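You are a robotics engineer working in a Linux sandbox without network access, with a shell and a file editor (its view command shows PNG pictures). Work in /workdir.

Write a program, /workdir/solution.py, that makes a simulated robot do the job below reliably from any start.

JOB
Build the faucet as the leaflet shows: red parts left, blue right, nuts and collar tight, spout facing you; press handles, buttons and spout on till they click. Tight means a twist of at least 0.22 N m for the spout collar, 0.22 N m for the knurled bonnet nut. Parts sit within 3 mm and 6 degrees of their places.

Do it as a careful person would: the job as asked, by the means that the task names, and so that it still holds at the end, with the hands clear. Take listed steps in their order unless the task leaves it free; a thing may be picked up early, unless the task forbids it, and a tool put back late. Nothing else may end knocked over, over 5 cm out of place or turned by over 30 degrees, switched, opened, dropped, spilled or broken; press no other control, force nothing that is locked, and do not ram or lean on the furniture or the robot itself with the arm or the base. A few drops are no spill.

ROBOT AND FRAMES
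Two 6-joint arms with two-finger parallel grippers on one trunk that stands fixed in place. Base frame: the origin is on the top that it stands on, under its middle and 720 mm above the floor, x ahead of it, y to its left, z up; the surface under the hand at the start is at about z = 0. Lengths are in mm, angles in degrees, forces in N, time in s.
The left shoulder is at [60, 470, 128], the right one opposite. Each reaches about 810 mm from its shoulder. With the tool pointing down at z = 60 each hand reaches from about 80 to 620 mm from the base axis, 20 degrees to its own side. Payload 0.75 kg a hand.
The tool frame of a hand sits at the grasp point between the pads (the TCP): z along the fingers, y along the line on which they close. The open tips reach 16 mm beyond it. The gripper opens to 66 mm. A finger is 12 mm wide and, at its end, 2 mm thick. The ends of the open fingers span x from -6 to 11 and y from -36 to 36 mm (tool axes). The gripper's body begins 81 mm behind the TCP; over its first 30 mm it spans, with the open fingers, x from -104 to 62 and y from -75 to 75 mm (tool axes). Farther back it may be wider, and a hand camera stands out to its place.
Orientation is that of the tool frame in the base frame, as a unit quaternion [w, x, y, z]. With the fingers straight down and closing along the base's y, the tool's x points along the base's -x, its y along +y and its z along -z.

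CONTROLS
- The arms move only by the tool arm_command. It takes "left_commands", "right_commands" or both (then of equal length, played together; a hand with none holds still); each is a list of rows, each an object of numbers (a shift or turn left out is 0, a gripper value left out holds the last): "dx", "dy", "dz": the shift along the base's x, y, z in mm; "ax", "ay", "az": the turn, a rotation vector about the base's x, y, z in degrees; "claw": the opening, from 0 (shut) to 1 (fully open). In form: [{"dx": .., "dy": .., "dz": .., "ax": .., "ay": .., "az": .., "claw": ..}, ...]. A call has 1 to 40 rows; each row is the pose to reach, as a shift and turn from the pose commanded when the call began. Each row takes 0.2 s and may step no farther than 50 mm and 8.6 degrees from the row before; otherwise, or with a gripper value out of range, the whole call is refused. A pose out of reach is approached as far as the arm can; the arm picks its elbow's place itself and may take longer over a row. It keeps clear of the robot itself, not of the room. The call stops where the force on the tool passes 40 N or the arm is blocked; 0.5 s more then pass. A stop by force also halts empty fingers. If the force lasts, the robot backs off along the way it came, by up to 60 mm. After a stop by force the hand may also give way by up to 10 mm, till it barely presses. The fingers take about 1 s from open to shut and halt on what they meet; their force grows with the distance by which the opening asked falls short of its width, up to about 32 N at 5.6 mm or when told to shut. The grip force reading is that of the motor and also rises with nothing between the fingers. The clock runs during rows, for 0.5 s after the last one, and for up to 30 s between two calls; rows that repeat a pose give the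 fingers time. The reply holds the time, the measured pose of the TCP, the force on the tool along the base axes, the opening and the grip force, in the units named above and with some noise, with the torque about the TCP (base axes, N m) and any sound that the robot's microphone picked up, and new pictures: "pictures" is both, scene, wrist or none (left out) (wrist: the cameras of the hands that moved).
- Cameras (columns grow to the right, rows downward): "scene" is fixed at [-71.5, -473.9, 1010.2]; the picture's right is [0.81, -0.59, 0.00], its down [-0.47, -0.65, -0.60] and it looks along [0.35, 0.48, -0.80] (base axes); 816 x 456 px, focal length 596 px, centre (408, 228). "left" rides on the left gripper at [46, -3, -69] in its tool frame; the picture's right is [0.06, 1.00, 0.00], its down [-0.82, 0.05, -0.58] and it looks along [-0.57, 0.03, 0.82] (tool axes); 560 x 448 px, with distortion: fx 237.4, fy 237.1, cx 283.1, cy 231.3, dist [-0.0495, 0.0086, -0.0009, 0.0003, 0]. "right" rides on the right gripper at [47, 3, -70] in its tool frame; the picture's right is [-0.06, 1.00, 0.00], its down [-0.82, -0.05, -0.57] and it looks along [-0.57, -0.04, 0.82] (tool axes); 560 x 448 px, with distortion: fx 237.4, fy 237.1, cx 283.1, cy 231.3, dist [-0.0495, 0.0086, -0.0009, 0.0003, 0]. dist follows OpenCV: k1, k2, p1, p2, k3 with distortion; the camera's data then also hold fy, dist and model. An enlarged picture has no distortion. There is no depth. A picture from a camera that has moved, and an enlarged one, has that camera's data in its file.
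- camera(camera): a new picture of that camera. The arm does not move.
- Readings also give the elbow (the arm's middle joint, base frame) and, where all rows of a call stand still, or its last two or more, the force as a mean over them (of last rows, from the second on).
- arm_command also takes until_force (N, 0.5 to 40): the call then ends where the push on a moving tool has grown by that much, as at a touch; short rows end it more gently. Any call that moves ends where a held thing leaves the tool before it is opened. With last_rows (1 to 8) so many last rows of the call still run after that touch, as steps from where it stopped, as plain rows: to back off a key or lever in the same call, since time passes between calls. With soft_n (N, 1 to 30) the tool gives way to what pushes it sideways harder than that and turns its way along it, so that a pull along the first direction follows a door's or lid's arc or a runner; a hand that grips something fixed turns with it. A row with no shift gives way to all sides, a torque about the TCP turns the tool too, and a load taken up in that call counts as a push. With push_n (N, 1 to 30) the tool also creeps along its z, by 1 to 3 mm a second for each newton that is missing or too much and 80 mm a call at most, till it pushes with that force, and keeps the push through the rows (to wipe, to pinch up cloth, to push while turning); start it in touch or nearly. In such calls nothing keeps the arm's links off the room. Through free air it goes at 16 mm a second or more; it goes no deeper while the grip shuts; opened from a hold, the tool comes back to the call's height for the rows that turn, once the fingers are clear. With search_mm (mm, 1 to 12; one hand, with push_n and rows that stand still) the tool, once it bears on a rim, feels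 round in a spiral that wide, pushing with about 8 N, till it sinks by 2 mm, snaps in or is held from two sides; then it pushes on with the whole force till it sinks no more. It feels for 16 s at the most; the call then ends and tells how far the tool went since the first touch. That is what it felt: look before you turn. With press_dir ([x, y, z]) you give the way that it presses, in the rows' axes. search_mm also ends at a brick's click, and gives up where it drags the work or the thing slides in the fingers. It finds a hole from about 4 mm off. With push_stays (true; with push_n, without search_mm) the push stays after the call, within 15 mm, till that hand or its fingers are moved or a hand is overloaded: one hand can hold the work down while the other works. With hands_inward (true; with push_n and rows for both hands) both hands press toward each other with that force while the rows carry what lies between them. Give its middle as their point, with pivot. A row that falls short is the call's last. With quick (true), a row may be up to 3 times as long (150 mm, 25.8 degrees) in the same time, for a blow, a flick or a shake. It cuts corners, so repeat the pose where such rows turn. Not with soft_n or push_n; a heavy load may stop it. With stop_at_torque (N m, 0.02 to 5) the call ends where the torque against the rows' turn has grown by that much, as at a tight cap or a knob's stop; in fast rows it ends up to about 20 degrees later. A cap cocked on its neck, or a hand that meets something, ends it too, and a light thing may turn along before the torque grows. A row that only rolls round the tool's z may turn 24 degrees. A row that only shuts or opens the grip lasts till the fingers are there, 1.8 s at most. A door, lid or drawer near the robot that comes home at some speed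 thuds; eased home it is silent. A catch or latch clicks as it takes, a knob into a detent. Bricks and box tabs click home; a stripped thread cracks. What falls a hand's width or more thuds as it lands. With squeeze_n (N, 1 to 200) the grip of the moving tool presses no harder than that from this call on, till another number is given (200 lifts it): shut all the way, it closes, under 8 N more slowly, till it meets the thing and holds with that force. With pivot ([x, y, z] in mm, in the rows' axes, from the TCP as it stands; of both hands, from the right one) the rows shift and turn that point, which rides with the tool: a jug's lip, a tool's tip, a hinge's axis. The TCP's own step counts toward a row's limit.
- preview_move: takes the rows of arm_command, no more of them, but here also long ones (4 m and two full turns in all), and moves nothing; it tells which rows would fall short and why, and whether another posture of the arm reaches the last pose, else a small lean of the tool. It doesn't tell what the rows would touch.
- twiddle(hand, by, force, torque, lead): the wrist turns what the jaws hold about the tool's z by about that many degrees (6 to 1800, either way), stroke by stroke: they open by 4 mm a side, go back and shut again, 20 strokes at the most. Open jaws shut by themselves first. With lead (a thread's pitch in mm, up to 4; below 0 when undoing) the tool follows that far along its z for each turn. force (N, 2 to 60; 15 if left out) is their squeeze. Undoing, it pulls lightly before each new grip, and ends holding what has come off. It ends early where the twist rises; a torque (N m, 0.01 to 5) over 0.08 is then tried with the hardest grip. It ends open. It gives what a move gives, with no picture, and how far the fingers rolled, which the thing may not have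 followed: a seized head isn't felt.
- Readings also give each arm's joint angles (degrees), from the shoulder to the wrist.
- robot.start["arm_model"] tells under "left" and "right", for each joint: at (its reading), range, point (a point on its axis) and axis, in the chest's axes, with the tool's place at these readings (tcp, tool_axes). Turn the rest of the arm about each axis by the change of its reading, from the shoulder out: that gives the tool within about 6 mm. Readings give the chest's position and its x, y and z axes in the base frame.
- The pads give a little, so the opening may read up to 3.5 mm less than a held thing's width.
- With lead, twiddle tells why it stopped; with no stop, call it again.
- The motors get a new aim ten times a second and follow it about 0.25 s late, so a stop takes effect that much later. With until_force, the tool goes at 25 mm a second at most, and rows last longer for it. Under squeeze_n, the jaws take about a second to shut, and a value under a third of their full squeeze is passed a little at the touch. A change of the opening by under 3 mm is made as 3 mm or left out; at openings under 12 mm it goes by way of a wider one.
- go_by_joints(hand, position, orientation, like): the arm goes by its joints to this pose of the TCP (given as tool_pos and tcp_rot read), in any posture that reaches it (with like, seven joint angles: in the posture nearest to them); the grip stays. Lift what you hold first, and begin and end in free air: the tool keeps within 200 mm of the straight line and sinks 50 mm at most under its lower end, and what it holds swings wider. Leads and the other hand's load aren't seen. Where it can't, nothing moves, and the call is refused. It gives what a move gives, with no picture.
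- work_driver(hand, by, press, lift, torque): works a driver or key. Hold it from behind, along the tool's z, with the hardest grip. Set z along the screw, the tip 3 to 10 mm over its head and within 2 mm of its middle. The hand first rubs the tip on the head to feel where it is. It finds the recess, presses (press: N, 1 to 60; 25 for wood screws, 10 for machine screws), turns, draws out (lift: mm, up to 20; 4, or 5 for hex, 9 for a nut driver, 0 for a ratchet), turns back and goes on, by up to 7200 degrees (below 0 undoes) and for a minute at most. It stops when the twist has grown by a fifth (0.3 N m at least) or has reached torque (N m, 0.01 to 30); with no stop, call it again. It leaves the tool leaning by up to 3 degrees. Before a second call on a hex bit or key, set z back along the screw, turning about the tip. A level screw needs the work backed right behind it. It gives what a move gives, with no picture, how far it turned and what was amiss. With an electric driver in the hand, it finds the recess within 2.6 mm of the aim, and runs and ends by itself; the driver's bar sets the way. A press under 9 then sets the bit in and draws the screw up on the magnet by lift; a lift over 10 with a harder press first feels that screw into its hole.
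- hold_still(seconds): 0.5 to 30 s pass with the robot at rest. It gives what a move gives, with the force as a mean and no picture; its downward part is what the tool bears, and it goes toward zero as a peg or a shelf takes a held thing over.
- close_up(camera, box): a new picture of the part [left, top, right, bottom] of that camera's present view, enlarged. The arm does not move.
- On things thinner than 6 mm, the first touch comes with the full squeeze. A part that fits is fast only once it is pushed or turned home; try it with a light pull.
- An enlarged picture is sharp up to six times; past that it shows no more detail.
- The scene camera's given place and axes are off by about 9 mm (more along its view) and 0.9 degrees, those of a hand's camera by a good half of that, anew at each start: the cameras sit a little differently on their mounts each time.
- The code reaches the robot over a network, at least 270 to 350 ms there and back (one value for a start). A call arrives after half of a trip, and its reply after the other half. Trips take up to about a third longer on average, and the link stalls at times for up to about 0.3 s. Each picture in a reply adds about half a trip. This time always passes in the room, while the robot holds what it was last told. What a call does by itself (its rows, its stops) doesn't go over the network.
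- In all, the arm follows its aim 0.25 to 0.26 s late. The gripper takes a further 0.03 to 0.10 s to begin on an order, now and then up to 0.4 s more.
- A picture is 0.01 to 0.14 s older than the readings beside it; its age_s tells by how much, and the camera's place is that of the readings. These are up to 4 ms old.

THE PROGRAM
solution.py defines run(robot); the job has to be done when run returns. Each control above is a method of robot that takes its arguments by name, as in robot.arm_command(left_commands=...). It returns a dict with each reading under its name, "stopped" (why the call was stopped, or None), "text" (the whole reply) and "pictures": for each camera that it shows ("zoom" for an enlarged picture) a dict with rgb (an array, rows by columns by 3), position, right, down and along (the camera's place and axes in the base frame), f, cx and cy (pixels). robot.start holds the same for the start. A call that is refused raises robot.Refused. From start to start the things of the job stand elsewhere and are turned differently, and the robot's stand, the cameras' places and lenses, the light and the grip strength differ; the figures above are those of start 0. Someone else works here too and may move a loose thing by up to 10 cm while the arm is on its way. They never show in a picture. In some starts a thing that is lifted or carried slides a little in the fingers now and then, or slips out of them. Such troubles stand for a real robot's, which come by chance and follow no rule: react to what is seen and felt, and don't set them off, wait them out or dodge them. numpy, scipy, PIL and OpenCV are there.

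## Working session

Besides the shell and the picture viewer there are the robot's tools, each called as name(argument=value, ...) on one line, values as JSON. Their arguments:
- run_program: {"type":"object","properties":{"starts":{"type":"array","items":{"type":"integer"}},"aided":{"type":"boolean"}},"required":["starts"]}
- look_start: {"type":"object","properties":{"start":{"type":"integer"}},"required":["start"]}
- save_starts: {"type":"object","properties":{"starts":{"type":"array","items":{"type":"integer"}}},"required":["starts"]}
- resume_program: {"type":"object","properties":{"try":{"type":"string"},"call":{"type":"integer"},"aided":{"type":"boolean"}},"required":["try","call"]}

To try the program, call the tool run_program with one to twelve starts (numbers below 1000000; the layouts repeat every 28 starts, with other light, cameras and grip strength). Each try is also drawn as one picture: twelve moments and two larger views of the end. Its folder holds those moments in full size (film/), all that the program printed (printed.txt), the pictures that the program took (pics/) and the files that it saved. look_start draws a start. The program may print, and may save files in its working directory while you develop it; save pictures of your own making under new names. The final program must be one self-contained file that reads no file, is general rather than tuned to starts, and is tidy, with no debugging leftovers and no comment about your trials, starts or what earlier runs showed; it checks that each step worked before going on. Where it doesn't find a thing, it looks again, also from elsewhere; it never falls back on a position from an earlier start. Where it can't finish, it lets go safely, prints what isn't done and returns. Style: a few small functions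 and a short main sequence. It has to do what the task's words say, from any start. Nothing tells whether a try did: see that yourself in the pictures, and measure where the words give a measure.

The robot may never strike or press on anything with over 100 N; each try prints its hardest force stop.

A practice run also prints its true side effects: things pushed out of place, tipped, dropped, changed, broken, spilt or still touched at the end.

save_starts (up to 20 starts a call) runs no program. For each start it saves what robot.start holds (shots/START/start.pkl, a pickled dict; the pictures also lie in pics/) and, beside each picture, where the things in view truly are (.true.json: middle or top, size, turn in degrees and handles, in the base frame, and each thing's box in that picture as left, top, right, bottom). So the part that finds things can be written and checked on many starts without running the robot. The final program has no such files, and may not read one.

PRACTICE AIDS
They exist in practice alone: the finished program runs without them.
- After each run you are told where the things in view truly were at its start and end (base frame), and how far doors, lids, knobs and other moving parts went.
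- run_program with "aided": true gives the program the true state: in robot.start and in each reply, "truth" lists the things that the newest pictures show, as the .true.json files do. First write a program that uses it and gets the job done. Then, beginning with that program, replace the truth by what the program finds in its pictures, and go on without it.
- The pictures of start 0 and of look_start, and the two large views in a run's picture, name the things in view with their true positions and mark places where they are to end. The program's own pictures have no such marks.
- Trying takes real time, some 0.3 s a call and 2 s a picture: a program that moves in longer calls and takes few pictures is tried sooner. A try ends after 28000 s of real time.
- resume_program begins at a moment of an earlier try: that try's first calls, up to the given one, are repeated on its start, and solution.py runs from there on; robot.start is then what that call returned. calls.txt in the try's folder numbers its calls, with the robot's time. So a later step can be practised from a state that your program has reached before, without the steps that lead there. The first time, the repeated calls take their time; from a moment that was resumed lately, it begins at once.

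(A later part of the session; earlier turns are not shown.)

run_program(starts=[90,92,93,96,97,98,104,106,107,108,109,110])

```text
start 90: the program ran to its end; ended at 1824 s after 833 calls; force stops 0; side effects: none; picture: runs/041_start90/film.png
truly, at the start (base frame, mm): faucet deck plate middle [328.0, 343.0, 6.0], turned -1.0 degrees; red valve cartridge middle [152.0, -172.0, 33.0], turned -2.0 degrees; handle dome middle [450.0, 55.0, 16.0], turned 146.0 degrees; blue valve cartridge middle [286.0, -418.0, 33.0], turned 30.0 degrees; handle dome middle [161.0, 198.0, 16.0], turned -4.0 degrees; spout collar middle [558.0, 352.0, 14.0], turned 173.0 degrees; knurled bonnet nut middle [220.0, 464.0, 10.0], turned -15.0 degrees; cross handle middle [452.0, -66.0, 17.0], turned 103.0 degrees; red index button middle [480.0, -172.0, 9.0], turned 148.0 degrees; knurled bonnet nut middle [383.0, 451.0, 10.0], turned -64.0 degrees; cross handle middle [196.0, -357.0, 17.0], turned 5.0 degrees; blue index button middle [159.0, -260.0, 9.0], turned -84.0 degrees; gooseneck spout middle [405.0, -271.0, 120.0], turned 2.0 degrees; leaflet middle [608.0, 72.0, 133.0], turned -92.0 degrees; faucet parts block middle [317.0, -218.0, 20.0], turned -88.0 degrees
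truly, at the end (base frame, mm): faucet deck plate middle [285.0, 59.0, 56.0], turned -90.0 degrees; red valve cartridge middle [285.0, 160.0, 85.0], turned 19.0 degrees; handle dome middle [285.0, -41.0, 78.0], turned 103.0 degrees; handle dome middle [285.0, 160.0, 78.0], turned -108.0 degrees; spout collar middle [285.0, 60.0, 76.0], turned 176.0 degrees; cross handle middle [285.0, 160.0, 113.0], turned 179.0 degrees; knurled bonnet nut middle [285.0, -40.0, 73.0], turned 172.0 degrees; cross handle middle [285.0, -40.0, 113.0], turned 1.0 degrees; blue index button middle [285.0, -40.0, 132.0], turned -82.0 degrees; gooseneck spout middle [232.0, 61.0, 173.0], turned -91.0 degrees; faucet parts block middle [318.0, -220.0, 20.0], turned -87.0 degrees

start 92: the program ran to its end; ended at 1828 s after 810 calls; force stops 0; side effects: none; picture: runs/041_start92/film.png
truly, at the start (base frame, mm): faucet deck plate middle [338.0, 230.0, 6.0], turned -180.0 degrees; red valve cartridge middle [449.0, -288.0, 33.0], turned -99.0 degrees; handle dome middle [453.0, 115.0, 16.0], turned -6.0 degrees; blue valve cartridge middle [287.0, -404.0, 33.0], turned 2.0 degrees; handle dome middle [61.0, 130.0, 16.0], turned 154.0 degrees; spout collar middle [519.0, 308.0, 14.0], turned -167.0 degrees; knurled bonnet nut middle [146.0, 303.0, 10.0], turned 77.0 degrees; cross handle middle [480.0, -511.0, 17.0], turned 166.0 degrees; red index button middle [177.0, -407.0, 9.0], turned -147.0 degrees; knurled bonnet nut middle [450.0, 376.0, 10.0], turned -127.0 degrees; cross handle middle [405.0, -32.0, 17.0], turned -46.0 degrees; blue index button middle [488.0, -354.0, 9.0], turned -138.0 degrees; gooseneck spout middle [360.0, -364.0, 120.0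], turned 2.0 degrees; faucet parts block middle [274.0, -311.0, 20.0], turned -88.0 degrees; leaflet middle [615.0, 0.0, 133.0], turned -89.0 degrees
truly, at the end (base frame, mm): faucet deck plate middle [284.0, -40.0, 56.0], turned -90.0 degrees; red valve cartridge middle [285.0, 60.0, 85.0], turned 71.0 degrees; handle dome middle [285.0, -139.0, 78.0], turned 39.0 degrees; blue valve cartridge middle [286.0, -140.0, 85.0], turned -162.0 degrees; handle dome middle [284.0, 61.0, 78.0], turned -133.0 degrees; spout collar middle [285.0, -40.0, 76.0], turned 136.0 degrees; knurled bonnet nut middle [285.0, -140.0, 73.0], turned 87.0 degrees; cross handle middle [285.0, -140.0, 113.0], turned 180.0 degrees; red index button middle [285.0, 60.0, 132.0], turned 49.0 degrees; knurled bonnet nut middle [285.0, 60.0, 73.0], turned 107.0 degrees; cross handle middle [285.0, 60.0, 113.0], turned 180.0 degrees; blue index button middle [285.0, -140.0, 132.0], turned -108.0 degrees; gooseneck spout middle [232.0, -39.0, 173.0], turned -91.0 degrees; faucet parts block middle [273.0, -310.0, 20.0], turned -88.0 degrees
Trying again: the dome is not where it was seen.

start 93: the program ran to its end; ended at 447 s after 157 calls; force stops 0; side effects: fc plate is still touched; picture: runs/041_start93/film.png
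truly, at the start (base frame, mm): faucet deck plate middle [276.0, 284.0, 6.0], turned 6.0 degrees; red valve cartridge middle [357.0, -131.0, 33.0], turned 91.0 degrees; handle dome middle [271.0, 554.0, 16.0], turned -85.0 degrees; blue valve cartridge middle [293.0, -372.0, 33.0], turned -87.0 degrees; handle dome middle [446.0, 388.0, 16.0], turned -164.0 degrees; spout collar middle [387.0, 483.0, 14.0], turned -79.0 degrees; knurled bonnet nut middle [210.0, 444.0, 10.0], turned -145.0 degrees; cross handle middle [32.0, -191.0, 17.0], turned 178.0 degrees; red index button middle [202.0, -135.0, 9.0], turned -4.0 degrees; knurled bonnet nut middle [472.0, 541.0, 10.0], turned 27.0 degrees; cross handle middle [493.0, -201.0, 17.0], turned 153.0 degrees; blue index button middle [426.0, -390.0, 9.0], turned 55.0 degrees; gooseneck spout middle [404.0, -274.0, 120.0], turned 5.0 degrees; leaflet middle [623.0, 102.0, 133.0], turned -90.0 degrees; faucet parts block middle [315.0, -225.0, 20.0], turned -85.0 degrees
truly, at the end (base frame, mm): faucet deck plate middle [286.0, 60.0, 71.0], turned -89.0 degrees; red valve cartridge middle [357.0, -131.0, 33.0], turned 91.0 degrees; handle dome middle [271.0, 554.0, 16.0], turned -85.0 degrees; blue valve cartridge middle [293.0, -372.0, 33.0], turned -87.0 degrees; handle dome middle [446.0, 388.0, 16.0], turned -164.0 degrees; spout collar middle [387.0, 483.0, 14.0], turned -79.0 degrees; knurled bonnet nut middle [210.0, 444.0, 10.0], turned -145.0 degrees; cross handle middle [32.0, -191.0, 17.0], turned 178.0 degrees; red index button middle [202.0, -135.0, 9.0], turned -4.0 degrees; knurled bonnet nut middle [472.0, 541.0, 10.0], turned 27.0 degrees; cross handle middle [493.0, -201.0, 17.0], turned 153.0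 degrees; blue index button middle [426.0, -390.0, 9.0], turned 55.0 degrees; gooseneck spout middle [404.0, -274.0, 120.0], turned 5.0 degrees; faucet parts block middle [315.0, -225.0, 20.0], turned -85.0 degrees; leaflet middle [623.0, 102.0, 133.0], turned -90.0 degrees
  return _methods._mean(a, axis=axis, dtype=dtype,
  ret = ret.dtype.type(ret / rcount)

start 96: the program ran to its end; ended at 2113 s after 915 calls; force stops 0; side effects: none; picture: runs/041_start96/film.png
truly, at the start (base frame, mm): faucet deck plate middle [226.0, 105.0, 6.0], turned 5.0 degrees; red valve cartridge middle [220.0, -464.0, 10.0], turned 105.0 degrees; handle dome middle [494.0, 288.0, 16.0], turned 163.0 degrees; blue valve cartridge middle [298.0, -597.0, 33.0], turned -172.0 degrees; handle dome middle [118.0, 229.0, 16.0], turned 167.0 degrees; spout collar middle [405.0, 194.0, 14.0], turned -146.0 degrees; knurled bonnet nut middle [300.0, 278.0, 10.0], turned 35.0 degrees; cross handle middle [113.0, -309.0, 17.0], turned -115.0 degrees; red index button middle [389.0, -503.0, 9.0], turned -134.0 degrees; knurled bonnet nut middle [242.0, 372.0, 10.0], turned -85.0 degrees; cross handle middle [451.0, -633.0, 17.0], turned -16.0 degrees; blue index button middle [360.0, -530.0, 9.0], turned -152.0 degrees; gooseneck spout middle [462.0, -449.0, 120.0], turned 11.0 degrees; faucet parts block middle [368.0, -411.0, 20.0], turned -79.0 degrees; leaflet middle [558.0, -47.0, 133.0], turned -92.0 degrees
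truly, at the end (base frame, mm): faucet deck plate middle [285.0, -139.0, 56.0], turned -90.0 degrees; handle dome middle [286.0, -40.0, 78.0], turned 103.0 degrees; blue valve cartridge middle [285.0, -240.0, 85.0], turned -106.0 degrees; handle dome middle [286.0, -240.0, 78.0], turned -117.0 degrees; spout collar middle [285.0, -140.0, 76.0], turned -95.0 degrees; knurled bonnet nut middle [285.0, -240.0, 73.0], turned 62.0 degrees; cross handle middle [285.0, -40.0, 113.0], turned 180.0 degrees; red index button middle [285.0, -40.0, 132.0], turned -92.0 degrees; knurled bonnet nut middle [285.0, -40.0, 73.0], turned 169.0 degrees; cross handle middle [285.0, -240.0, 113.0], turned 90.0 degrees; blue index button middle [285.0, -240.0, 132.0], turned -79.0 degrees; gooseneck spout middle [232.0, -139.0, 173.0], turned -91.0 degrees; faucet parts block middle [369.0, -410.0, 20.0], turned -79.0 degrees
Trying again: the red button is not what it seemed.

start 97: the program ran to its end; ended at 1895 s after 834 calls; force stops 0; side effects: none; picture: runs/041_start97/film.png
truly, at the start (base frame, mm): faucet deck plate middle [301.0, 42.0, 6.0], turned -1.0 degrees; red valve cartridge middle [188.0, -331.0, 33.0], turned -93.0 degrees; handle dome middle [275.0, 121.0, 16.0], turned -178.0 degrees; blue valve cartridge middle [232.0, -438.0, 33.0], turned -12.0 degrees; handle dome middle [125.0, -138.0, 16.0], turned 85.0 degrees; spout collar middle [480.0, 169.0, 14.0], turned -150.0 degrees; knurled bonnet nut middle [208.0, 272.0, 10.0], turned 72.0 degrees; cross handle middle [99.0, -621.0, 17.0], turned -180.0 degrees; red index button middle [242.0, -707.0, 9.0], turned -152.0 degrees; knurled bonnet nut middle [391.0, 201.0,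 10.0], turned -79.0 degrees; cross handle middle [325.0, -663.0, 17.0], turned -36.0 degrees; blue index button middle [210.0, -578.0, 9.0], turned -149.0 degrees; gooseneck spout middle [405.0, -566.0, 120.0], turned 0.0 degrees; leaflet middle [558.0, -297.0, 133.0], turned -91.0 degrees; faucet parts block middle [320.0, -510.0, 20.0], turned -90.0 degrees
truly, at the end (base frame, mm): faucet deck plate middle [285.0, -241.0, 56.0], turned -90.0 degrees; handle dome middle [284.0, -140.0, 78.0], turned -178.0 degrees; handle dome middle [284.0, -340.0, 78.0], turned 100.0 degrees; spout collar middle [285.0, -240.0, 76.0], turned 166.0 degrees; knurled bonnet nut middle [285.0, -340.0, 73.0], turned 20.0 degrees; cross handle middle [285.0, -140.0, 113.0], turned -91.0 degrees; red index button middle [285.0, -140.0, 132.0], turned -60.0 degrees; knurled bonnet nut middle [285.0, -140.0, 73.0], turned 108.0 degrees; cross handle middle [285.0, -340.0, 113.0], turned 180.0 degrees; blue index button middle [285.0, -340.0, 132.0], turned -14.0 degrees; gooseneck spout middle [232.0, -239.0, 173.0], turned -91.0 degrees; faucet parts block middle [320.0, -507.0, 20.0], turned -89.0 degrees; leaflet middle [558.0, -297.0, 133.0], turned -91.0 degrees
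Trying again: the nut is not where it was seen.

start 98: the program ran to its end; ended at 1979 s after 861 calls; force stops 0; side effects: none; picture: runs/041_start98/film.png
truly, at the start (base frame, mm): faucet deck plate middle [436.0, 73.0, 6.0], turned -89.0 degrees; red valve cartridge middle [189.0, -147.0, 33.0], turned -155.0 degrees; handle dome middle [466.0, 438.0, 16.0], turned 172.0 degrees; blue valve cartridge middle [155.0, -200.0, 33.0], turned 2.0 degrees; handle dome middle [34.0, 298.0, 16.0], turned 25.0 degrees; spout collar middle [257.0, 241.0, 14.0], turned 32.0 degrees; knurled bonnet nut middle [206.0, 378.0, 10.0], turned -102.0 degrees; cross handle middle [384.0, -548.0, 17.0], turned 4.0 degrees; red index button middle [417.0, 25.0, 21.0], turned -132.0 degrees; knurled bonnet nut middle [395.0, 313.0, 10.0], turned 61.0 degrees; cross handle middle [441.0, -152.0, 17.0], turned 50.0 degrees; blue index button middle [261.0, -235.0, 9.0], turned -143.0 degrees; gooseneck spout middle [459.0, -380.0, 120.0], turned 10.0 degrees; faucet parts block middle [366.0, -339.0, 20.0], turned -80.0 degrees; leaflet middle [625.0, -116.0, 133.0], turned -91.0 degrees
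truly, at the end (base frame, mm): faucet deck plate middle [285.0, -40.0, 56.0], turned -90.0 degrees; handle dome middle [285.0, 60.0, 78.0], turned -69.0 degrees; handle dome middle [285.0, -139.0, 78.0], turned 163.0 degrees; spout collar middle [285.0, -40.0, 76.0], turned -12.0 degrees; cross handle middle [285.0, -140.0, 113.0], turned 90.0 degrees; red index button middle [285.0, 60.0, 132.0], turned -74.0 degrees; cross handle middle [285.0, 60.0, 113.0], turned 90.0 degrees; blue index button middle [285.0, -140.0, 132.0], turned -9.0 degrees; gooseneck spout middle [232.0, -40.0, 173.0], turned -90.0 degrees; faucet parts block middle [365.0, -340.0, 20.0], turned -80.0 degrees
Trying again: the dome is not where it was seen.
Trying again: the red button is not where it was seen.
Trying again: the red button did not click.

start 104: the program ran to its end; ended at 2135 s after 916 calls; force stops 0; side effects: none; picture: runs/041_start104/film.png
truly, at the start (base frame, mm): faucet deck plate middle [235.0, 317.0, 6.0], turned -4.0 degrees; red valve cartridge middle [302.0, -231.0, 33.0], turned 16.0 degrees; handle dome middle [373.0, 157.0, 16.0], turned -122.0 degrees; blue valve cartridge middle [456.0, -163.0, 33.0], turned 69.0 degrees; handle dome middle [210.0, 658.0, 16.0], turned -179.0 degrees; spout collar middle [435.0, 435.0, 14.0], turned 123.0 degrees; knurled bonnet nut middle [215.0, 486.0, 10.0], turned 144.0 degrees; cross handle middle [182.0, -280.0, 17.0], turned 140.0 degrees; red index button middle [288.0, -69.0, 10.0], turned 4.0 degrees; knurled bonnet nut middle [335.0, 511.0, 10.0], turned -161.0 degrees; cross handle middle [299.0, -400.0, 17.0], turned -33.0 degrees; blue index button middle [159.0,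 -88.0, 9.0], turned 74.0 degrees; gooseneck spout middle [369.0, -193.0, 120.0], turned 3.0 degrees; leaflet middle [546.0, 141.0, 133.0], turned -95.0 degrees
truly, at the end (base frame, mm): faucet deck plate middle [235.0, 110.0, 56.0], turned -90.0 degrees; handle dome middle [234.0, 10.0, 78.0], turned -167.0 degrees; handle dome middle [235.0, 210.0, 78.0], turned 45.0 degrees; spout collar middle [235.0, 110.0, 76.0], turned 20.0 degrees; cross handle middle [235.0, 210.0, 113.0], turned 0.0 degrees; red index button middle [235.0, 210.0, 132.0], turned -102.0 degrees; cross handle middle [235.0, 10.0, 113.0], turned -91.0 degrees; blue index button middle [235.0, 10.0, 132.0], turned 13.0 degrees; gooseneck spout middle [182.0, 109.0, 173.0], turned -89.0 degrees
Trying again: the red button is not where it was seen.
Trying again: the red button is not where it was seen.

start 106: the program ran to its end; ended at 1990 s after 883 calls; force stops 0; side effects: none; picture: runs/041_start106/film.png
truly, at the start (base frame, mm): faucet deck plate middle [421.0, -8.0, 6.0], turned -88.0 degrees; red valve cartridge middle [169.0, -549.0, 33.0], turned -89.0 degrees; handle dome middle [309.0, 137.0, 16.0], turned -86.0 degrees; blue valve cartridge middle [221.0, -605.0, 33.0], turned -66.0 degrees; handle dome middle [271.0, 259.0, 16.0], turned 87.0 degrees; spout collar middle [448.0, 206.0, 14.0], turned -32.0 degrees; knurled bonnet nut middle [123.0, 202.0, 10.0], turned -29.0 degrees; cross handle middle [176.0, -150.0, 17.0], turned 73.0 degrees; red index button middle [403.0, -320.0, 9.0], turned -51.0 degrees; knurled bonnet nut middle [245.0, 388.0, 10.0], turned 45.0 degrees; cross handle middle [327.0, -633.0, 17.0], turned 107.0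 degrees; blue index button middle [282.0, -324.0, 9.0], turned -173.0 degrees; gooseneck spout middle [448.0, -462.0, 120.0], turned 8.0 degrees; faucet parts block middle [356.0, -418.0, 20.0], turned -82.0 degrees; leaflet middle [599.0, -97.0, 133.0], turned -97.0 degrees
truly, at the end (base frame, mm): faucet deck plate middle [285.0, -140.0, 56.0], turned -90.0 degrees; red valve cartridge middle [285.0, -40.0, 85.0], turned 98.0 degrees; handle dome middle [285.0, -240.0, 78.0], turned -15.0 degrees; blue valve cartridge middle [285.0, -239.0, 85.0], turned 14.0 degrees; handle dome middle [285.0, -41.0, 78.0], turned -132.0 degrees; spout collar middle [285.0, -140.0, 76.0], turned 11.0 degrees; knurled bonnet nut middle [285.0, -240.0, 73.0], turned 30.0 degrees; cross handle middle [285.0, -40.0, 113.0], turned 90.0 degrees; red index button middle [285.0, -40.0, 132.0], turned -81.0 degrees; cross handle middle [285.0, -240.0, 113.0], turned 180.0 degrees; blue index button middle [285.0, -240.0, 132.0], turned -38.0 degrees; gooseneck spout middle [232.0, -140.0, 173.0], turned -90.0 degrees; faucet parts block middle [356.0, -418.0, 20.0], turned -82.0 degrees
Trying again: the hand does not get to the red cartridge.
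Trying again: the hand does not get to the red cartridge.
Trying again: the hand does not get to the red cartridge.
Trying again: the hand does not get to the red cartridge.
Trying again: the hand does not get to the red cartridge.
Trying again: the hand does not get to the red cartridge.
Trying again: the left arm was stopped: stopped in row 5 (left hand): the held thing left the tool; the commanded pose is now the measured one.
Trying again: the dome is not between the fingers.

start 107: the program ran to its end; ended at 2689 s after 1004 calls; force stops 0; side effects: none; picture: runs/041_start107/film.png
truly, at the start (base frame, mm): faucet deck plate middle [353.0, 322.0, 6.0], turned 0.0 degrees; red valve cartridge middle [408.0, -31.0, 33.0], turned -175.0 degrees; handle dome middle [362.0, 554.0, 16.0], turned 32.0 degrees; blue valve cartridge middle [409.0, -367.0, 33.0], turned 55.0 degrees; handle dome middle [115.0, 135.0, 16.0], turned -37.0 degrees; spout collar middle [388.0, 432.0, 14.0], turned -174.0 degrees; knurled bonnet nut middle [213.0, 475.0, 10.0], turned -142.0 degrees; cross handle middle [217.0, -317.0, 17.0], turned 80.0 degrees; red index button middle [440.0, 38.0, 9.0], turned -158.0 degrees; knurled bonnet nut middle [298.0, 435.0, 10.0], turned -43.0 degrees; cross handle middle [559.0, -257.0, 17.0], turned 164.0 degrees; blue index button middle [316.0, -342.0, 9.0], turned 82.0 degrees; gooseneck spout middle [359.0, -265.0, 120.0], turned 1.0 degrees; faucet parts block middle [273.0, -211.0, 20.0], turned -89.0 degrees; leaflet middle [595.0, 57.0, 133.0], turned -91.0 degrees
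truly, at the end (base frame, mm): faucet deck plate middle [284.0, 60.0, 56.0], turned -90.0 degrees; handle dome middle [285.0, 160.0, 78.0], turned -162.0 degrees; blue valve cartridge middle [285.0, -40.0, 85.0], turned -167.0 degrees; handle dome middle [285.0, -40.0, 78.0], turned -51.0 degrees; spout collar middle [285.0, 60.0, 76.0], turned 92.0 degrees; cross handle middle [243.0, -354.0, 19.0], turned 64.0 degrees; red index button middle [440.0, 38.0, 9.0], turned -158.0 degrees; cross handle middle [285.0, 160.0, 113.0], turned -90.0 degrees; blue index button middle [316.0, -342.0, 9.0], turned 82.0 degrees; gooseneck spout middle [359.0, -265.0, 120.0], turned 1.0 degrees; faucet parts block middle [273.0, -211.0, 20.0], turned -89.0 degrees
Trying again: the nut is not where it was seen.
Trying again: the left arm was stopped: stopped in row 5 (left hand): the held thing left the tool; the commanded pose is now the measured one.
Trying again: the right arm was stopped: stopped in row 6 (right hand): the held thing left the tool; the commanded pose is now the measured one.
Trying again: the handle is not where it was seen.
Trying again: the handle is not where it was seen.
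Trying again: the handle is not where it was seen.
Trying again: the handle is not where it was seen.
Trying again: the handle is not where it was seen.
Trying again: the handle is not where it was seen.
Trying again: the handle is not where it was seen.
Trying again: the handle is not where it was seen.
Trying again: the handle is not where it was seen.
Trying again: the handle is not where it was seen.
GIVING UP the handle is not where it was seen

start 108: the program ran to its end; ended at 2146 s after 960 calls; force stops 1, the hardest at 42 N; side effects: none; picture: runs/041_start108/film.png
truly, at the start (base frame, mm): faucet deck plate middle [299.0, 167.0, 6.0], turned 165.0 degrees; red valve cartridge middle [281.0, -551.0, 33.0], turned 64.0 degrees; handle dome middle [114.0, 301.0, 16.0], turned 71.0 degrees; blue valve cartridge middle [181.0, -519.0, 33.0], turned -126.0 degrees; handle dome middle [426.0, -66.0, 16.0], turned 97.0 degrees; spout collar middle [539.0, 278.0, 14.0], turned 2.0 degrees; knurled bonnet nut middle [266.0, 278.0, 10.0], turned 82.0 degrees; cross handle middle [136.0, -133.0, 17.0], turned -133.0 degrees; red index button middle [474.0, -264.0, 9.0], turned 31.0 degrees; knurled bonnet nut middle [377.0, 351.0, 10.0], turned 52.0 degrees; cross handle middle [124.0, -324.0, 17.0], turned 173.0 degrees; blue index button middle [269.0, -441.0, 9.0], turned -87.0 degrees; gooseneck spout middle [432.0, -405.0, 120.0], turned -1.0 degrees; faucet parts block middle [347.0, -348.0, 20.0], turned -91.0 degrees; leaflet middle [602.0, -83.0, 133.0], turned -91.0 degrees
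truly, at the end (base frame, mm): faucet deck plate middle [286.0, -91.0, 56.0], turned -90.0 degrees; handle dome middle [285.0, 10.0, 78.0], turned -164.0 degrees; handle dome middle [284.0, -189.0, 78.0], turned 52.0 degrees; spout collar middle [285.0, -90.0, 76.0], turned 32.0 degrees; knurled bonnet nut middle [285.0, -190.0, 73.0], turned 112.0 degrees; cross handle middle [285.0, 10.0, 113.0], turned -180.0 degrees; red index button middle [285.0, 10.0, 132.0], turned 50.0 degrees; cross handle middle [285.0, -190.0, 113.0], turned -180.0 degrees; blue index button middle [285.0, -190.0, 132.0], turned -86.0 degrees; gooseneck spout middle [232.0, -90.0, 173.0], turned -90.0 degrees; faucet parts block middle [349.0, -352.0, 20.0], turned -88.0 degrees
Trying again: the hand does not get to the blue cartridge.
Trying again: the dome does not go on.

start 109: the program ran to its end; ended at 1797 s after 799 calls; force stops 0; side effects: none; picture: runs/041_start109/film.png
truly, at the start (base frame, mm): faucet deck plate middle [292.0, 36.0, 6.0], turned -12.0 degrees; red valve cartridge middle [188.0, -226.0, 33.0], turned -8.0 degrees; handle dome middle [402.0, -221.0, 16.0], turned 123.0 degrees; blue valve cartridge middle [326.0, -538.0, 33.0], turned 128.0 degrees; handle dome middle [67.0, 130.0, 16.0], turned -121.0 degrees; spout collar middle [499.0, 94.0, 14.0], turned -12.0 degrees; knurled bonnet nut middle [174.0, 152.0, 10.0], turned 77.0 degrees; cross handle middle [355.0, -651.0, 17.0], turned -112.0 degrees; red index button middle [150.0, -155.0, 9.0], turned -161.0 degrees; knurled bonnet nut middle [216.0, 225.0, 10.0], turned -10.0 degrees; cross handle middle [73.0, -227.0, 17.0], turned 108.0 degrees; blue index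 button middle [265.0, -641.0, 9.0], turned -60.0 degrees; gooseneck spout middle [429.0, -496.0, 120.0], turned -4.0 degrees; faucet parts block middle [348.0, -434.0, 20.0], turned -94.0 degrees; leaflet middle [619.0, -172.0, 133.0], turned -91.0 degrees
truly, at the end (base frame, mm): faucet deck plate middle [285.0, -190.0, 56.0], turned -90.0 degrees; red valve cartridge middle [286.0, -90.0, 85.0], turned -2.0 degrees; handle dome middle [285.0, -290.0, 78.0], turned -163.0 degrees; handle dome middle [286.0, -90.0, 78.0], turned -121.0 degrees; spout collar middle [285.0, -190.0, 76.0], turned -71.0 degrees; knurled bonnet nut middle [285.0, -290.0, 73.0], turned 36.0 degrees; cross handle middle [285.0, -290.0, 113.0], turned 0.0 degrees; red index button middle [285.0, -90.0, 132.0], turned 168.0 degrees; knurled bonnet nut middle [285.0, -90.0, 73.0], turned -69.0 degrees; cross handle middle [285.0, -90.0, 113.0], turned 90.0 degrees; blue index button middle [285.0, -290.0, 132.0], turned 30.0 degrees; gooseneck spout middle [232.0, -189.0, 173.0], turned -91.0 degrees; faucet parts block middle [347.0, -433.0, 20.0], turned -94.0 degrees
Trying again: the collar is not where it was seen.

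start 110: the program ran to its end; ended at 1971 s after 901 calls; force stops 0; side effects: none; picture: runs/041_start110/film.png
truly, at the start (base frame, mm): faucet deck plate middle [426.0, 179.0, 6.0], turned 90.0 degrees; red valve cartridge middle [199.0, -115.0, 33.0], turned 85.0 degrees; handle dome middle [176.0, 216.0, 16.0], turned 121.0 degrees; blue valve cartridge middle [454.0, -236.0, 33.0], turned 128.0 degrees; handle dome middle [268.0, 239.0, 16.0], turned -41.0 degrees; spout collar middle [540.0, 248.0, 14.0], turned 11.0 degrees; knurled bonnet nut middle [337.0, 378.0, 10.0], turned 114.0 degrees; cross handle middle [248.0, -490.0, 17.0], turned 135.0 degrees; red index button middle [349.0, -319.0, 21.0], turned 105.0 degrees; knurled bonnet nut middle [340.0, 471.0, 10.0], turned -28.0 degrees; cross handle middle [78.0, -126.0, 17.0], turned -51.0 degrees; blue index button middle [321.0, -491.0, 9.0], turned -163.0 degrees; gooseneck spout middle [404.0, -414.0, 120.0], turned -4.0 degrees; leaflet middle [613.0, -40.0, 133.0], turned -90.0 degrees; faucet parts block middle [323.0, -352.0, 20.0], turned -94.0 degrees
truly, at the end (base frame, mm): faucet deck plate middle [285.0, -39.0, 56.0], turned -90.0 degrees; handle dome middle [286.0, -140.0, 78.0], turned -165.0 degrees; blue valve cartridge middle [285.0, -140.0, 85.0], turned 150.0 degrees; handle dome middle [285.0, 60.0, 78.0], turned -85.0 degrees; spout collar middle [285.0, -40.0, 76.0], turned -65.0 degrees; cross handle middle [285.0, -140.0, 113.0], turned -180.0 degrees; red index button middle [285.0, 60.0, 132.0], turned 30.0 degrees; cross handle middle [285.0, 60.0, 113.0], turned 180.0 degrees; blue index button middle [285.0, -140.0, 132.0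], turned 17.0 degrees; gooseneck spout middle [232.0, -39.0, 173.0], turned -91.0 degrees; faucet parts block middle [325.0, -357.0, 20.0], turned -91.0 degrees
Trying again: the left arm was stopped: stopped in row 5 (left hand): the held thing left the tool; the commanded pose is now the measured one.
Trying again: the handle is not between the fingers.
```

```bash
cd /workdir; tail -40 runs/041_start93/dbg.txt | cut -c1-220
```

```text
         ~~~~^^^
  File "solution.py", line 99, in main
    build(w,seat); H.snapshot(w,str(i))
    ~~~~~^^^^^^^^
  File "/workdir/dev/faucet.py", line 1630, in build
    thing = persist(world, fit_part, seat)
  File "/workdir/dev/faucet.py", line 1615, in persist
    return step(world, *arguments)
  File "/workdir/dev/faucet.py", line 1523, in fit_part
    put_on(world, arm, raised(move.goal, rise), place)
    ~~~~~~^^^^^^^^^^^^^^^^^^^^^^^^^^^^^^^^^^^^^^^^^^^^
  File "/workdir/dev/faucet.py", line 1491, in put_on
    return lower(arm, place)
  File "solution.py", line 18, in f
    pre=after(None,*a,**k); r=old(*a,**k); after((r,pre),*a,**k); return r
                              ~~~^^^^^^^^
  File "/workdir/dev/faucet.py", line 1366, in lower
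    check_load(arm)
    ~~~~~~~~~~^^^^^
  File "solution.py", line 18, in f
    pre=after(None,*a,**k); r=old(*a,**k); after((r,pre),*a,**k); return r
                              ~~~^^^^^^^^
  File "/workdir/dev/faucet.py", line 1292, in check_load
    other = max((fit_thing(view, kind, frame, spread, pads) for frame in frames), key=lambda fit: fit.score)
  File "/workdir/dev/faucet.py", line 1292, in <genexpr>
    other = max((fit_thing(view, kind, frame, spread, pads) for frame in frames), key=lambda fit: fit.score)
                 ~~~~~~~~~^^^^^^^^^^^^^^^^^^^^^^^^^^^^^^^^^
  File "solution.py", line 18, in f
    pre=after(None,*a,**k); r=old(*a,**k); after((r,pre),*a,**k); return r
                              ~~~^^^^^^^^
  File "/workdir/dev/faucet.py", line 481, in fit_thing
    fit = locate(view, placed(kind.edges, inv(origin)), frame @ origin, spread)
  File "/workdir/dev/faucet.py", line 323, in locate
    found = seek(view, model, guess, spread, rounds)
  File "/workdir/dev/faucet.py", line 266, in seek
    rgb = cv2.GaussianBlur(view.rgb, (0, 0), gap / 2)
cv2.error: OpenCV(4.12.0) /io/opencv/modules/imgproc/src/smooth.dispatch.cpp:293: error: (-215:Assertion failed) ksize.width > 0 && ksize.width % 2 == 1 && ksize.height > 0 && ksize.height % 2 == 1 in function 'createGau


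[157 447s] real 518.8463757038116
```

```bash
cd /workdir; dev/lg 041_start106 'PLAN red cartridge' 'PLAN|PRINT|slide|settle|STOP' 50
```

```text
[233] PLAN red cartridge [ 170.06 -548.95 0.04] right True cost 3.2 lean 0 [285.59 -39.14 52. ] tilts 0>0 0.5s
[239] settle 3 [ 0.07 -0.08 0.12 -0.38 -0.05 0.1 ]
[241] slide [ -0.87 1.02 -21.8 ] miss [-0.18 -0.57 13.22 0.51 0.29 -0.47] F [ 1. -0.9 4.6]
[242] slide [ 0.18 0.47 -18.22] miss [-0.47 -0.56 17.93 0.44 0.34 -0.33] F [ 2.1 -2.9 3.3]
[242] PRINT Trying again: the hand does not get to the red cartridge.
[244] slide [0.06 0.1 8. ] miss [ 2.55 -0.98 4.79 -0.72 -0.85 0. ] F [-0.3 -1.6 -7.2]
[245] slide [-2.38 1.28 18.21] miss [-0.56 -0.61 0.15 -0.23 -0.08 -0.59] F [ 0. -1.2 -5.6]
[246] slide [ 0.71 0.87 19.85] miss [ 0.87 1.81 -0.31 0.74 -0.37 0.52] F [-0.1 -0.3 -5.5]
[246] PLAN red cartridge [ 169.96 -549.47 0.93] right True cost 3.9 lean 0 [285.59 -39.14 52. ] tilts 1>0 0.7s
[252] settle 3 [ 0.56 -0.27 0.62 0.23 -0.22 0.02]
[254] slide [ -0.96 0.65 -22.33] miss [ 0.2 -0.16 9.38 -0. -0.25 0.06] F [-0.4 -0.6 5.3]
[255] slide [ -0.16 0.12 -14.38] miss [ 0.46 -0.11 13.28 0.06 -0.17 0.06] F [-0.1 -1.2 4.7]
[255] PRINT Trying again: the hand does not get to the red cartridge.
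[257] slide [-0.09 0.06 8. ] miss [ 2.71 -2.11 2.69 -0.95 -0.44 -0.16] F [ 1.2 -0.8 -6.2]
[258] slide [-2.98 2.27 20.3 ] miss [ 0.32 -0.13 0.53 0.01 0.01 0.01] F [ 1.8 0. -5.5]
[259] slide [-0.56 0.27 19.47] miss [-0.43 0.6 -0.79 0.01 0.01 0.01] F [ 0.6 0.3 -6.3]
[259] PLAN red cartridge [ 170.27 -549.06 1.4 ] right True cost 6.4 lean 0 [285.59 -39.14 52. ] tilts 1>0 0.7s
[265] settle 3 [-0.62 -0.27 -0.19 -0.18 0.12 -0.54]
[267] slide [ 0.06 0.44 -21.92] miss [ 0.69 -0.34 8.86 -0.14 0.39 0.09] F [ 0.5 -1.5 4.6]
[268] slide [ -0.72 0.3 -13.85] miss [ 0.31 -0.3 13.06 -0.13 0.39 0.1 ] F [0.2 0.1 4.2]
[268] PRINT Trying again: the hand does not get to the red cartridge.
[270] slide [0.09 0.08 8. ] miss [ 1.89 0.06 1.79 -0.58 -0.82 0.07] F [ 1.2 -0.5 -6.6]
[271] slide [-1.62 0.16 21.2 ] miss [-0.11 -0.82 0.23 0.01 -0.23 0.12] F [ 1.5 -0.6 -6.5]
[272] slide [ 0.35 1.01 19.77] miss [-1.02 0.76 -0.39 -0. -0.22 0.06] F [ 0.8 -0.2 -6. ]
[272] PLAN red cartridge [ 170.35 -549.5 0.44] right True cost 6.3 lean 0 [285.59 -39.14 52. ] tilts 1>0 0.5s
[278] settle 3 [ 0.63 -0.16 0.76 -0.21 -0.06 0.09]
[280] slide [ -1.32 0.82 -22.12] miss [-0.35 0.06 9.06 -0.07 0.1 0.12] F [ 0.1 -1. 5.1]
[281] slide [ 0.33 -0.09 -14.06] miss [ 0.26 -0.29 11.86 -0.07 0.1 0.12] F [1.3 0.1 5.4]
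[281] PRINT Trying again: the hand does not get to the red cartridge.
[283] slide [0.04 0.05 8. ] miss [-0.28 0.19 -0.01 -0.4 -0.09 -0.09] F [ 0.6 0. -6.6]
[284] slide [ 0.4 -0.04 23. ] miss [-0.49 -0.41 -0.76 -0.25 0.18 -0.07] F [ 1.1 0.9 -6.2]
[285] slide [ 0.59 0.54 20.76] miss [-0.01 -0.78 0.28 0.3 -0.18 0.09] F [ 1.5 0. -6.3]
[285] PLAN red cartridge [ 170.15 -549.3 0.36] right True cost 9.3 lean 0 [285.59 -39.14 52. ] tilts 0>0 3.2s
[291] settle 3 [ 0.08 -0.25 0.3 -0.35 0.03 0.17]
[293] slide [ -0.45 0.83 -21.42] miss [ 0.28 0.24 11.34 -0.09 -0.24 0.17] F [1.2 0.7 4.9]
[294] slide [ -0.33 -0.26 -16.34] miss [ 0.32 -0.24 15.24 -0.09 -0.24 0.17] F [0.8 1.1 4.7]
[294] PRINT Trying again: the hand does not get to the red cartridge.
[296] slide [0.04 0.04 8. ] miss [ 0. 0.19 0.98 0.01 -0.13 -0.06] F [ 0.7 -1.3 -6.4]
[297] slide [ 0.1 -0.07 22.02] miss [ 0.12 -0.07 -0.27 0.01 -0.11 -0.09] F [ 1.9 0.3 -6.5]
[298] slide [-0.03 0.18 20.27] miss [ 0.36 -0.2 -0.4 0. -0.11 -0.11] F [ 0.1 -0.9 -6. ]
[298] PLAN red cartridge [ 170. -549.06 0.47] right True cost 9.4 lean 0 [285.59 -39.14 52. ] tilts 1>0 3.3s
[304] settle 3 [-0.26 -0.17 -0. 0.06 0.26 -0.35]
[306] slide [ 0.07 0.44 -21.34] miss [-0.01 -0.95 8.59 -0.16 0.08 0.06] F [-0.2 0.5 4.4]
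[307] slide [ -0.01 0.93 -13.59] miss [-0.1 -0.61 11.99 -0.16 0.08 0.17] F [-1.4 -1.9 5.2]
[307] PRINT Trying again: the hand does not get to the red cartridge.
[309] slide [0.05 0.06 8. ] miss [-0.1 0.08 0.09 -0.23 -0.32 -0.02] F [ 1.7 0. -6.8]
[310] slide [ 0.24 0.1 22.91] miss [-0.34 -0.56 -0.07 0. -0.1 0.09] F [ 1.8 0. -6.1]
[311] slide [ 0.46 0.72 20.07] miss [ 0.17 -0.54 0.39 0.05 -0.01 -0.06] F [-0.7 -1.4 -6.1]
[311] PLAN red cartridge [ 170.03 -549.46 0.53] right True cost 9.9 lean 24 [285.59 -39.14 52. ] tilts 0>0 6.7s
[317] settle 3 [0.19 0.01 0.22 0.2 0.36 0.11]
```

```bash
cd /workdir; dev/lg 041_start93 'PLAN deck' '.' 70
```

```text
[82] PLAN deck plate [271.88 284.41 1.1 ] left False cost 17.4 lean 0 [120. 100. 0.] tilts 1>0 31.0s
[85] measure v 45 deck plate [6. 6. 0.5 0.3 0.3 2.4] share 0.74 69 moved [-1.42 0.52 -0.58 -0.58 0.79 -0.17]
[88] settle 3 [ 0.08 -0.61 -0.7 0.04 0.31 -0.24]
[89] measure v 46 deck plate [2. 2. 0.5 0.3 0.3 0.8] share 0.73 65 moved [ 0.12 -0.16 -0.21 0.02 -0. -0.15]
[90] slide [ 0.05 0.29 -7.49] miss [-0. 0.1 0.19 0.05 0.05 0.11] F [0. 0.6 4.5]
[91] slide [-0.03 -0.19 -5.19] miss [ 1.01 -0.81 0.36 -0. -0.41 -0.28] F [ 1.4 -0.1 4.3]
[92] TOOK deck plate open 11.8 gf 30.7 F [-1.4 0.8 4.4] [-37. -1. 136. -2. 43. -40.]
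[93] slide [ 0. 0. 28.] miss [-0.65 0.57 1.87 -0.06 -0.07 0.04] F [ 1.3 0.2 -8.5]
[94] measure v 47 deck plate [1.5 0.7 2. 0.2 2. 0.1] share 0.70 42 moved [-0.37 -0.27 -0.12 0.03 -0.25 -0. ]
[94] load deck plate change [ 0.39 -0.23 0.12 -0. -0.25 0.01] vs nominal [ 1.07 0.26 -0.88 0.15 0.06 -0.24] open 11.8 gf 30.9 F [ 1.3 0.2 -8.5]
[96] measure v 48 deck plate [1.5 0.7 2. 0.2 2. 0.1] share 0.82 49 moved [ 0.1 -0.34 -0.17 -0.1 -0.07 0.13]
[96] load deck plate change [-0.36 0.01 0.17 -0.05 -0.11 -0.13] vs nominal [ 0.71 0.27 -0.71 0.1 -0.06 -0.38] open 11.8 gf 31.2 F [-0.5 -0.2 2. ]
[102] settle 6 [-0.14 0.34 0.03 0.16 0.46 0.29]
[103] press 2 2s went [-0.03 0.01 -3.31 -0.19 -0.05 0.1 ] open 11.8 gf 30.9 F [ 0.7 -0.8 4.3]
[104] press 1 2s went [ 0.01 -0. -0.1 0.02 -0.08 -0.06] open 11.8 gf 30.8 F [0.5 0.9 4. ]
[106] slide [ 0.04 -0.01 8. ] miss [ 0.32 -2.22 1.58 -0.1 -0.02 -0.01] F [ 0.9 -0.3 -6.9]
[107] slide [-0.27 2.21 8.42] miss [ 0.31 -1.15 1.43 -0.58 -0.12 -0.01] F [ 1.3 -4.3 -5.4]
[108] slide [-0.22 1.13 18.57] miss [-0.56 1.91 -0.6 0.31 -0. 0.02] F [ 0.3 -1.2 -6. ]
[108] PLAN deck plate [119.71 100.19 0. ] left True cost 7.3 lean 0 [280.68 61.05 50. ] tilts 0>0 0.5s
[110] measure v 49 deck plate [6. 6. 0.5 0.3 0.3 2.4] share 0.76 94 moved [-0.39 0.71 0.9 0.39 -0.1 -0.4 ]
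[113] settle 3 [-0.51 -0.38 -0.14 -0.18 0.13 -0.12]
[114] measure v 50 deck plate [2. 2. 0.5 0.3 0.3 0.8] share 0.72 87 moved [-0.04 -0.49 0.32 -0.32 -0.09 0.07]
[115] slide [ 0.45 0.08 -7.52] miss [-0.28 0.04 0.93 0.15 0.13 -0.15] F [-0.2 -0.3 4.2]
[116] slide [ 0.29 -0.04 -5.93] miss [ 0.4 0.75 -1.07 -0.08 -0.3 0.44] F [ 1.2 -2.2 3.1]
[117] TOOK deck plate open 55.4 gf 31.1 F [ 0.2 -0.2 5.6] [-81. 15. 112. -0. 51. -5.]
[118] slide [ 0. 0. 28.] miss [-0.27 -1. -0.54 -0.1 0.04 -0.4 ] F [ 0.2 -1.5 -8.5]
[119] measure v 51 deck plate [1.5 0.7 2. 0.2 2. 0.1] share 0.66 77 moved [ 0.64 -0.05 -0.36 -0.04 0. 0.06]
[119] load deck plate change [-0.21 0.6 0.36 0.01 -0.03 -0.06] vs nominal [-0.62 0.11 -0.92 0.28 0.12 0.28] open 55.4 gf 30.7 F [ 0.2 -1.5 -8.5]
[121] measure v 52 deck plate [1.5 0.7 2. 0.2 2. 0.1] share 0.65 76 moved [-0.08 -0.08 0.17 0.09 0.43 0.13]
[121] load deck plate change [-0.08 -0.08 -0.17 0.43 0.09 -0.13] vs nominal [-0.7 0.03 -1.09 0.71 0.22 0.15] open 55.4 gf 30.5 F [-5.1 9.9 -4.1]
[124] settle 3 [ 0.56 1.11 -0.66 0. 0.05 0.04]
[124] LOWER from [ 0.54 1.11 43.34 0. 0.05 0.04] [-62. 23. 81. -0. 75. 29.]
[125] slide [-0.56 -1.11 -6. ] miss [-0.44 -0.68 2.48 -0.18 -0.05 0.03] F [ 0.7 -0.1 2.3]
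[126] slide [ 0.44 0.68 -6.01] miss [-0.74 -1.47 3.78 -0.45 -0.19 0.13] F [-0.3 1.4 7.4]
[127] press 5 2s went [ 0. -0.1 -0. -0. -0. -0. ] open 55.4 gf 30.8 F [-3. 6.5 7.8]
[128] press 8 {'search_mm': 4} 17s went [ 0. -0.79 -3.29 0.13 -0.04 -0.13] open 55.4 gf 30.4 F [-5.8 12.4 10.1] {'w': [-0.3, -0.8, -3.1]}
[129] slide [ 0.74 2.36 -6.01] miss [-0.75 -2.27 5.97 -0.75 -0.46 -0.11] F [-1.2 1.4 20. ]
[130] press 5 2s went [ 0.2 0. 0.03 0.31 0.27 -0.07] open 55.4 gf 30.7 F [-1.1 3.1 7.6]
[131] measure v 53 deck plate [1.5 0.7 2. 0.2 2. 0.1] share 0.15 18 moved [ 0.58 -3. -6.28 -3.24 0.86 -0.1 ]
[131] measure v 53 deck plate [1.5 0.7 2. 0.2 2. 0.1] share 0.17 20 moved [ 0.22 -3.19 -4.65 -2.88 0.25 -0.12]
[131] measure v 53 deck plate [1.5 0.7 2. 0.2 2. 0.1] share 0.19 22 moved [ 0.32 -2.82 -1.14 -3.22 -0.25 -0.16]
[131] measure v 53 deck plate [1.5 0.7 2. 0.2 2. 0.1] share 0.16 19 moved [ 0.58 -2.81 3.86 -3.17 -0.42 -0.19]
[131] measure v 53 deck plate [1.5 0.7 2. 0.2 2. 0.1] share 0.66 76 moved [-0.07 0.6 1.24 5.95 -0.23 0.02]
[131] measure v 53 deck plate [1.5 0.7 2. 0.2 2. 0.1] share 0.17 20 moved [-0.19 -0.31 -4.8 3.11 -0.03 -0.04]
[131] measure v 53 deck plate [1.5 0.7 2. 0.2 2. 0.1] share 0.72 83 moved [-0.08 -0.62 1.02 -0.04 -0.1 0.03]
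[131] measure v 53 deck plate [1.5 0.7 2. 0.2 2. 0.1] share 0.08 10 moved [-0.76 0.25 -4.76 -0.93 0.11 -0.35]
[131] load deck plate change [ 1.65 -0.05 -1.26 -0.13 11.96 0.11] vs nominal [ 0.95 -0.03 -2.35 0.6 12.17 0.18] open 55.4 gf 30.7 F [-1.1 3.1 7.6]
[132] press 8 {'search_mm': 5} 20s went [ 1.55 -0.4 -1.17 0.27 0.77 -1.34] open 55.4 gf 30.7 F [ 1.4 -7. 6. ] {'w': [1.9, -0.4, -1.2]}
[133] slide [-0.9 4.55 -5.47] miss [ 0.83 -1.55 5.47 -0.52 -0.46 -0.65] F [ 5.7 -14.6 1.5]
[134] press 5 2s went [-0.07 0.35 -0.01 -1.18 -0.3 0.62] open 55.4 gf 30.2 F [ 2.6 -8.4 9.6]
[135] measure v 54 deck plate [1.5 0.7 2. 0.2 2. 0.1] share 0.21 24 moved [ 0.86 -2.95 -2.55 4.01 0.07 0.04]
[135] measure v 54 deck plate [1.5 0.7 2. 0.2 2. 0.1] share 0.10 12 moved [-2.62 0.19 -1.85 -2.53 0.21 -0.03]
[135] measure v 54 deck plate [1.5 0.7 2. 0.2 2. 0.1] share 0.19 22 moved [ 0.64 -2.67 2.55 4.23 0.37 0.2 ]
[135] measure v 54 deck plate [1.5 0.7 2. 0.2 2. 0.1] share 0.16 19 moved [ 0.32 -2.7 6.21 3.53 0.22 0.13]
[135] measure v 54 deck plate [1.5 0.7 2. 0.2 2. 0.1] share 0.43 49 moved [ 0.02 -0.16 1.48 6.67 -0.24 -0.12]
[135] measure v 54 deck plate [1.5 0.7 2. 0.2 2. 0.1] share 0.11 13 moved [ 0.65 2.07 0.7 1.84 -0.34 0.12]
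[135] measure v 54 deck plate [1.5 0.7 2. 0.2 2. 0.1] share 0.47 54 moved [ 0.09 -0.9 1.69 0.66 0.29 -0.35]
[135] measure v 54 deck plate [1.5 0.7 2. 0.2 2. 0.1] share 0.12 14 moved [-0.95 -0.07 -4.62 6.04 0.37 -0.16]
[135] load deck plate change [ 0.91 0.13 -2.14 0.31 12.65 0.46] vs nominal [ 1.86 0.11 -4.5 0.88 24.83 0.61] open 55.4 gf 30.2 F [ 2.6 -8.4 9.6]
[136] press 8 {'search_mm': 6} 20s went [ 0. -0.66 -1.14 0.83 -0.44 0.13] open 55.4 gf 30.7 F [-8.8 15. 10.1] {'w': [-0.1, -0.6, -1.1]}
[137] slide [-0.94 3.92 -5.92] miss [ 1.18 -3.39 3.55 -0.29 -0.2 -0.06] F [-3.1 9.1 19.6]
[138] press 5 2s went [-0.69 0.11 0.21 0.04 0.45 0.76] open 55.4 gf 30.5 F [-4.3 7.6 8.9]
[139] measure v 55 deck plate [1.5 0.7 2. 0.2 2. 0.1] share 0.11 13 moved [ 0.72 -1.66 -1.35 2.58 0.11 0.17]
[139] measure v 55 deck plate [1.5 0.7 2. 0.2 2. 0.1] share 0.00 0 moved [0. 0. 0. 0. 0. 0.]
[139] measure v 55 deck plate [1.5 0.7 2. 0.2 2. 0.1] share 0.22 25 moved [-1.07 0.57 -2.71 4.04 0.16 -0.39]
[139] measure v 55 deck plate [1.5 0.7 2. 0.2 2. 0.1] share 0.22 25 moved [-2.26 2.48 -1.54 2.09 0.2 0.15]
[139] measure v 55 deck plate [1.5 0.7 2. 0.2 2. 0.1] share 0.29 33 moved [-0.03 -1.67 1.44 5.07 -0.35 -0.27]
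[139] measure v 55 deck plate [1.5 0.7 2. 0.2 2. 0.1] share 0.26 30 moved [ 2.21 -0.02 -0.65 15.23 -0.3 -0.09]
[139] measure v 55 deck plate [1.5 0.7 2. 0.2 2. 0.1] share 0.35 40 moved [-0.26 -1.77 1.83 -0.64 -0.48 -0.11]
[139] measure v 55 deck plate [1.5 0.7 2. 0.2 2. 0.1] share 0.09 11 moved [-2.21 -0.68 -4.4 4.56 0.19 -0.02]
```

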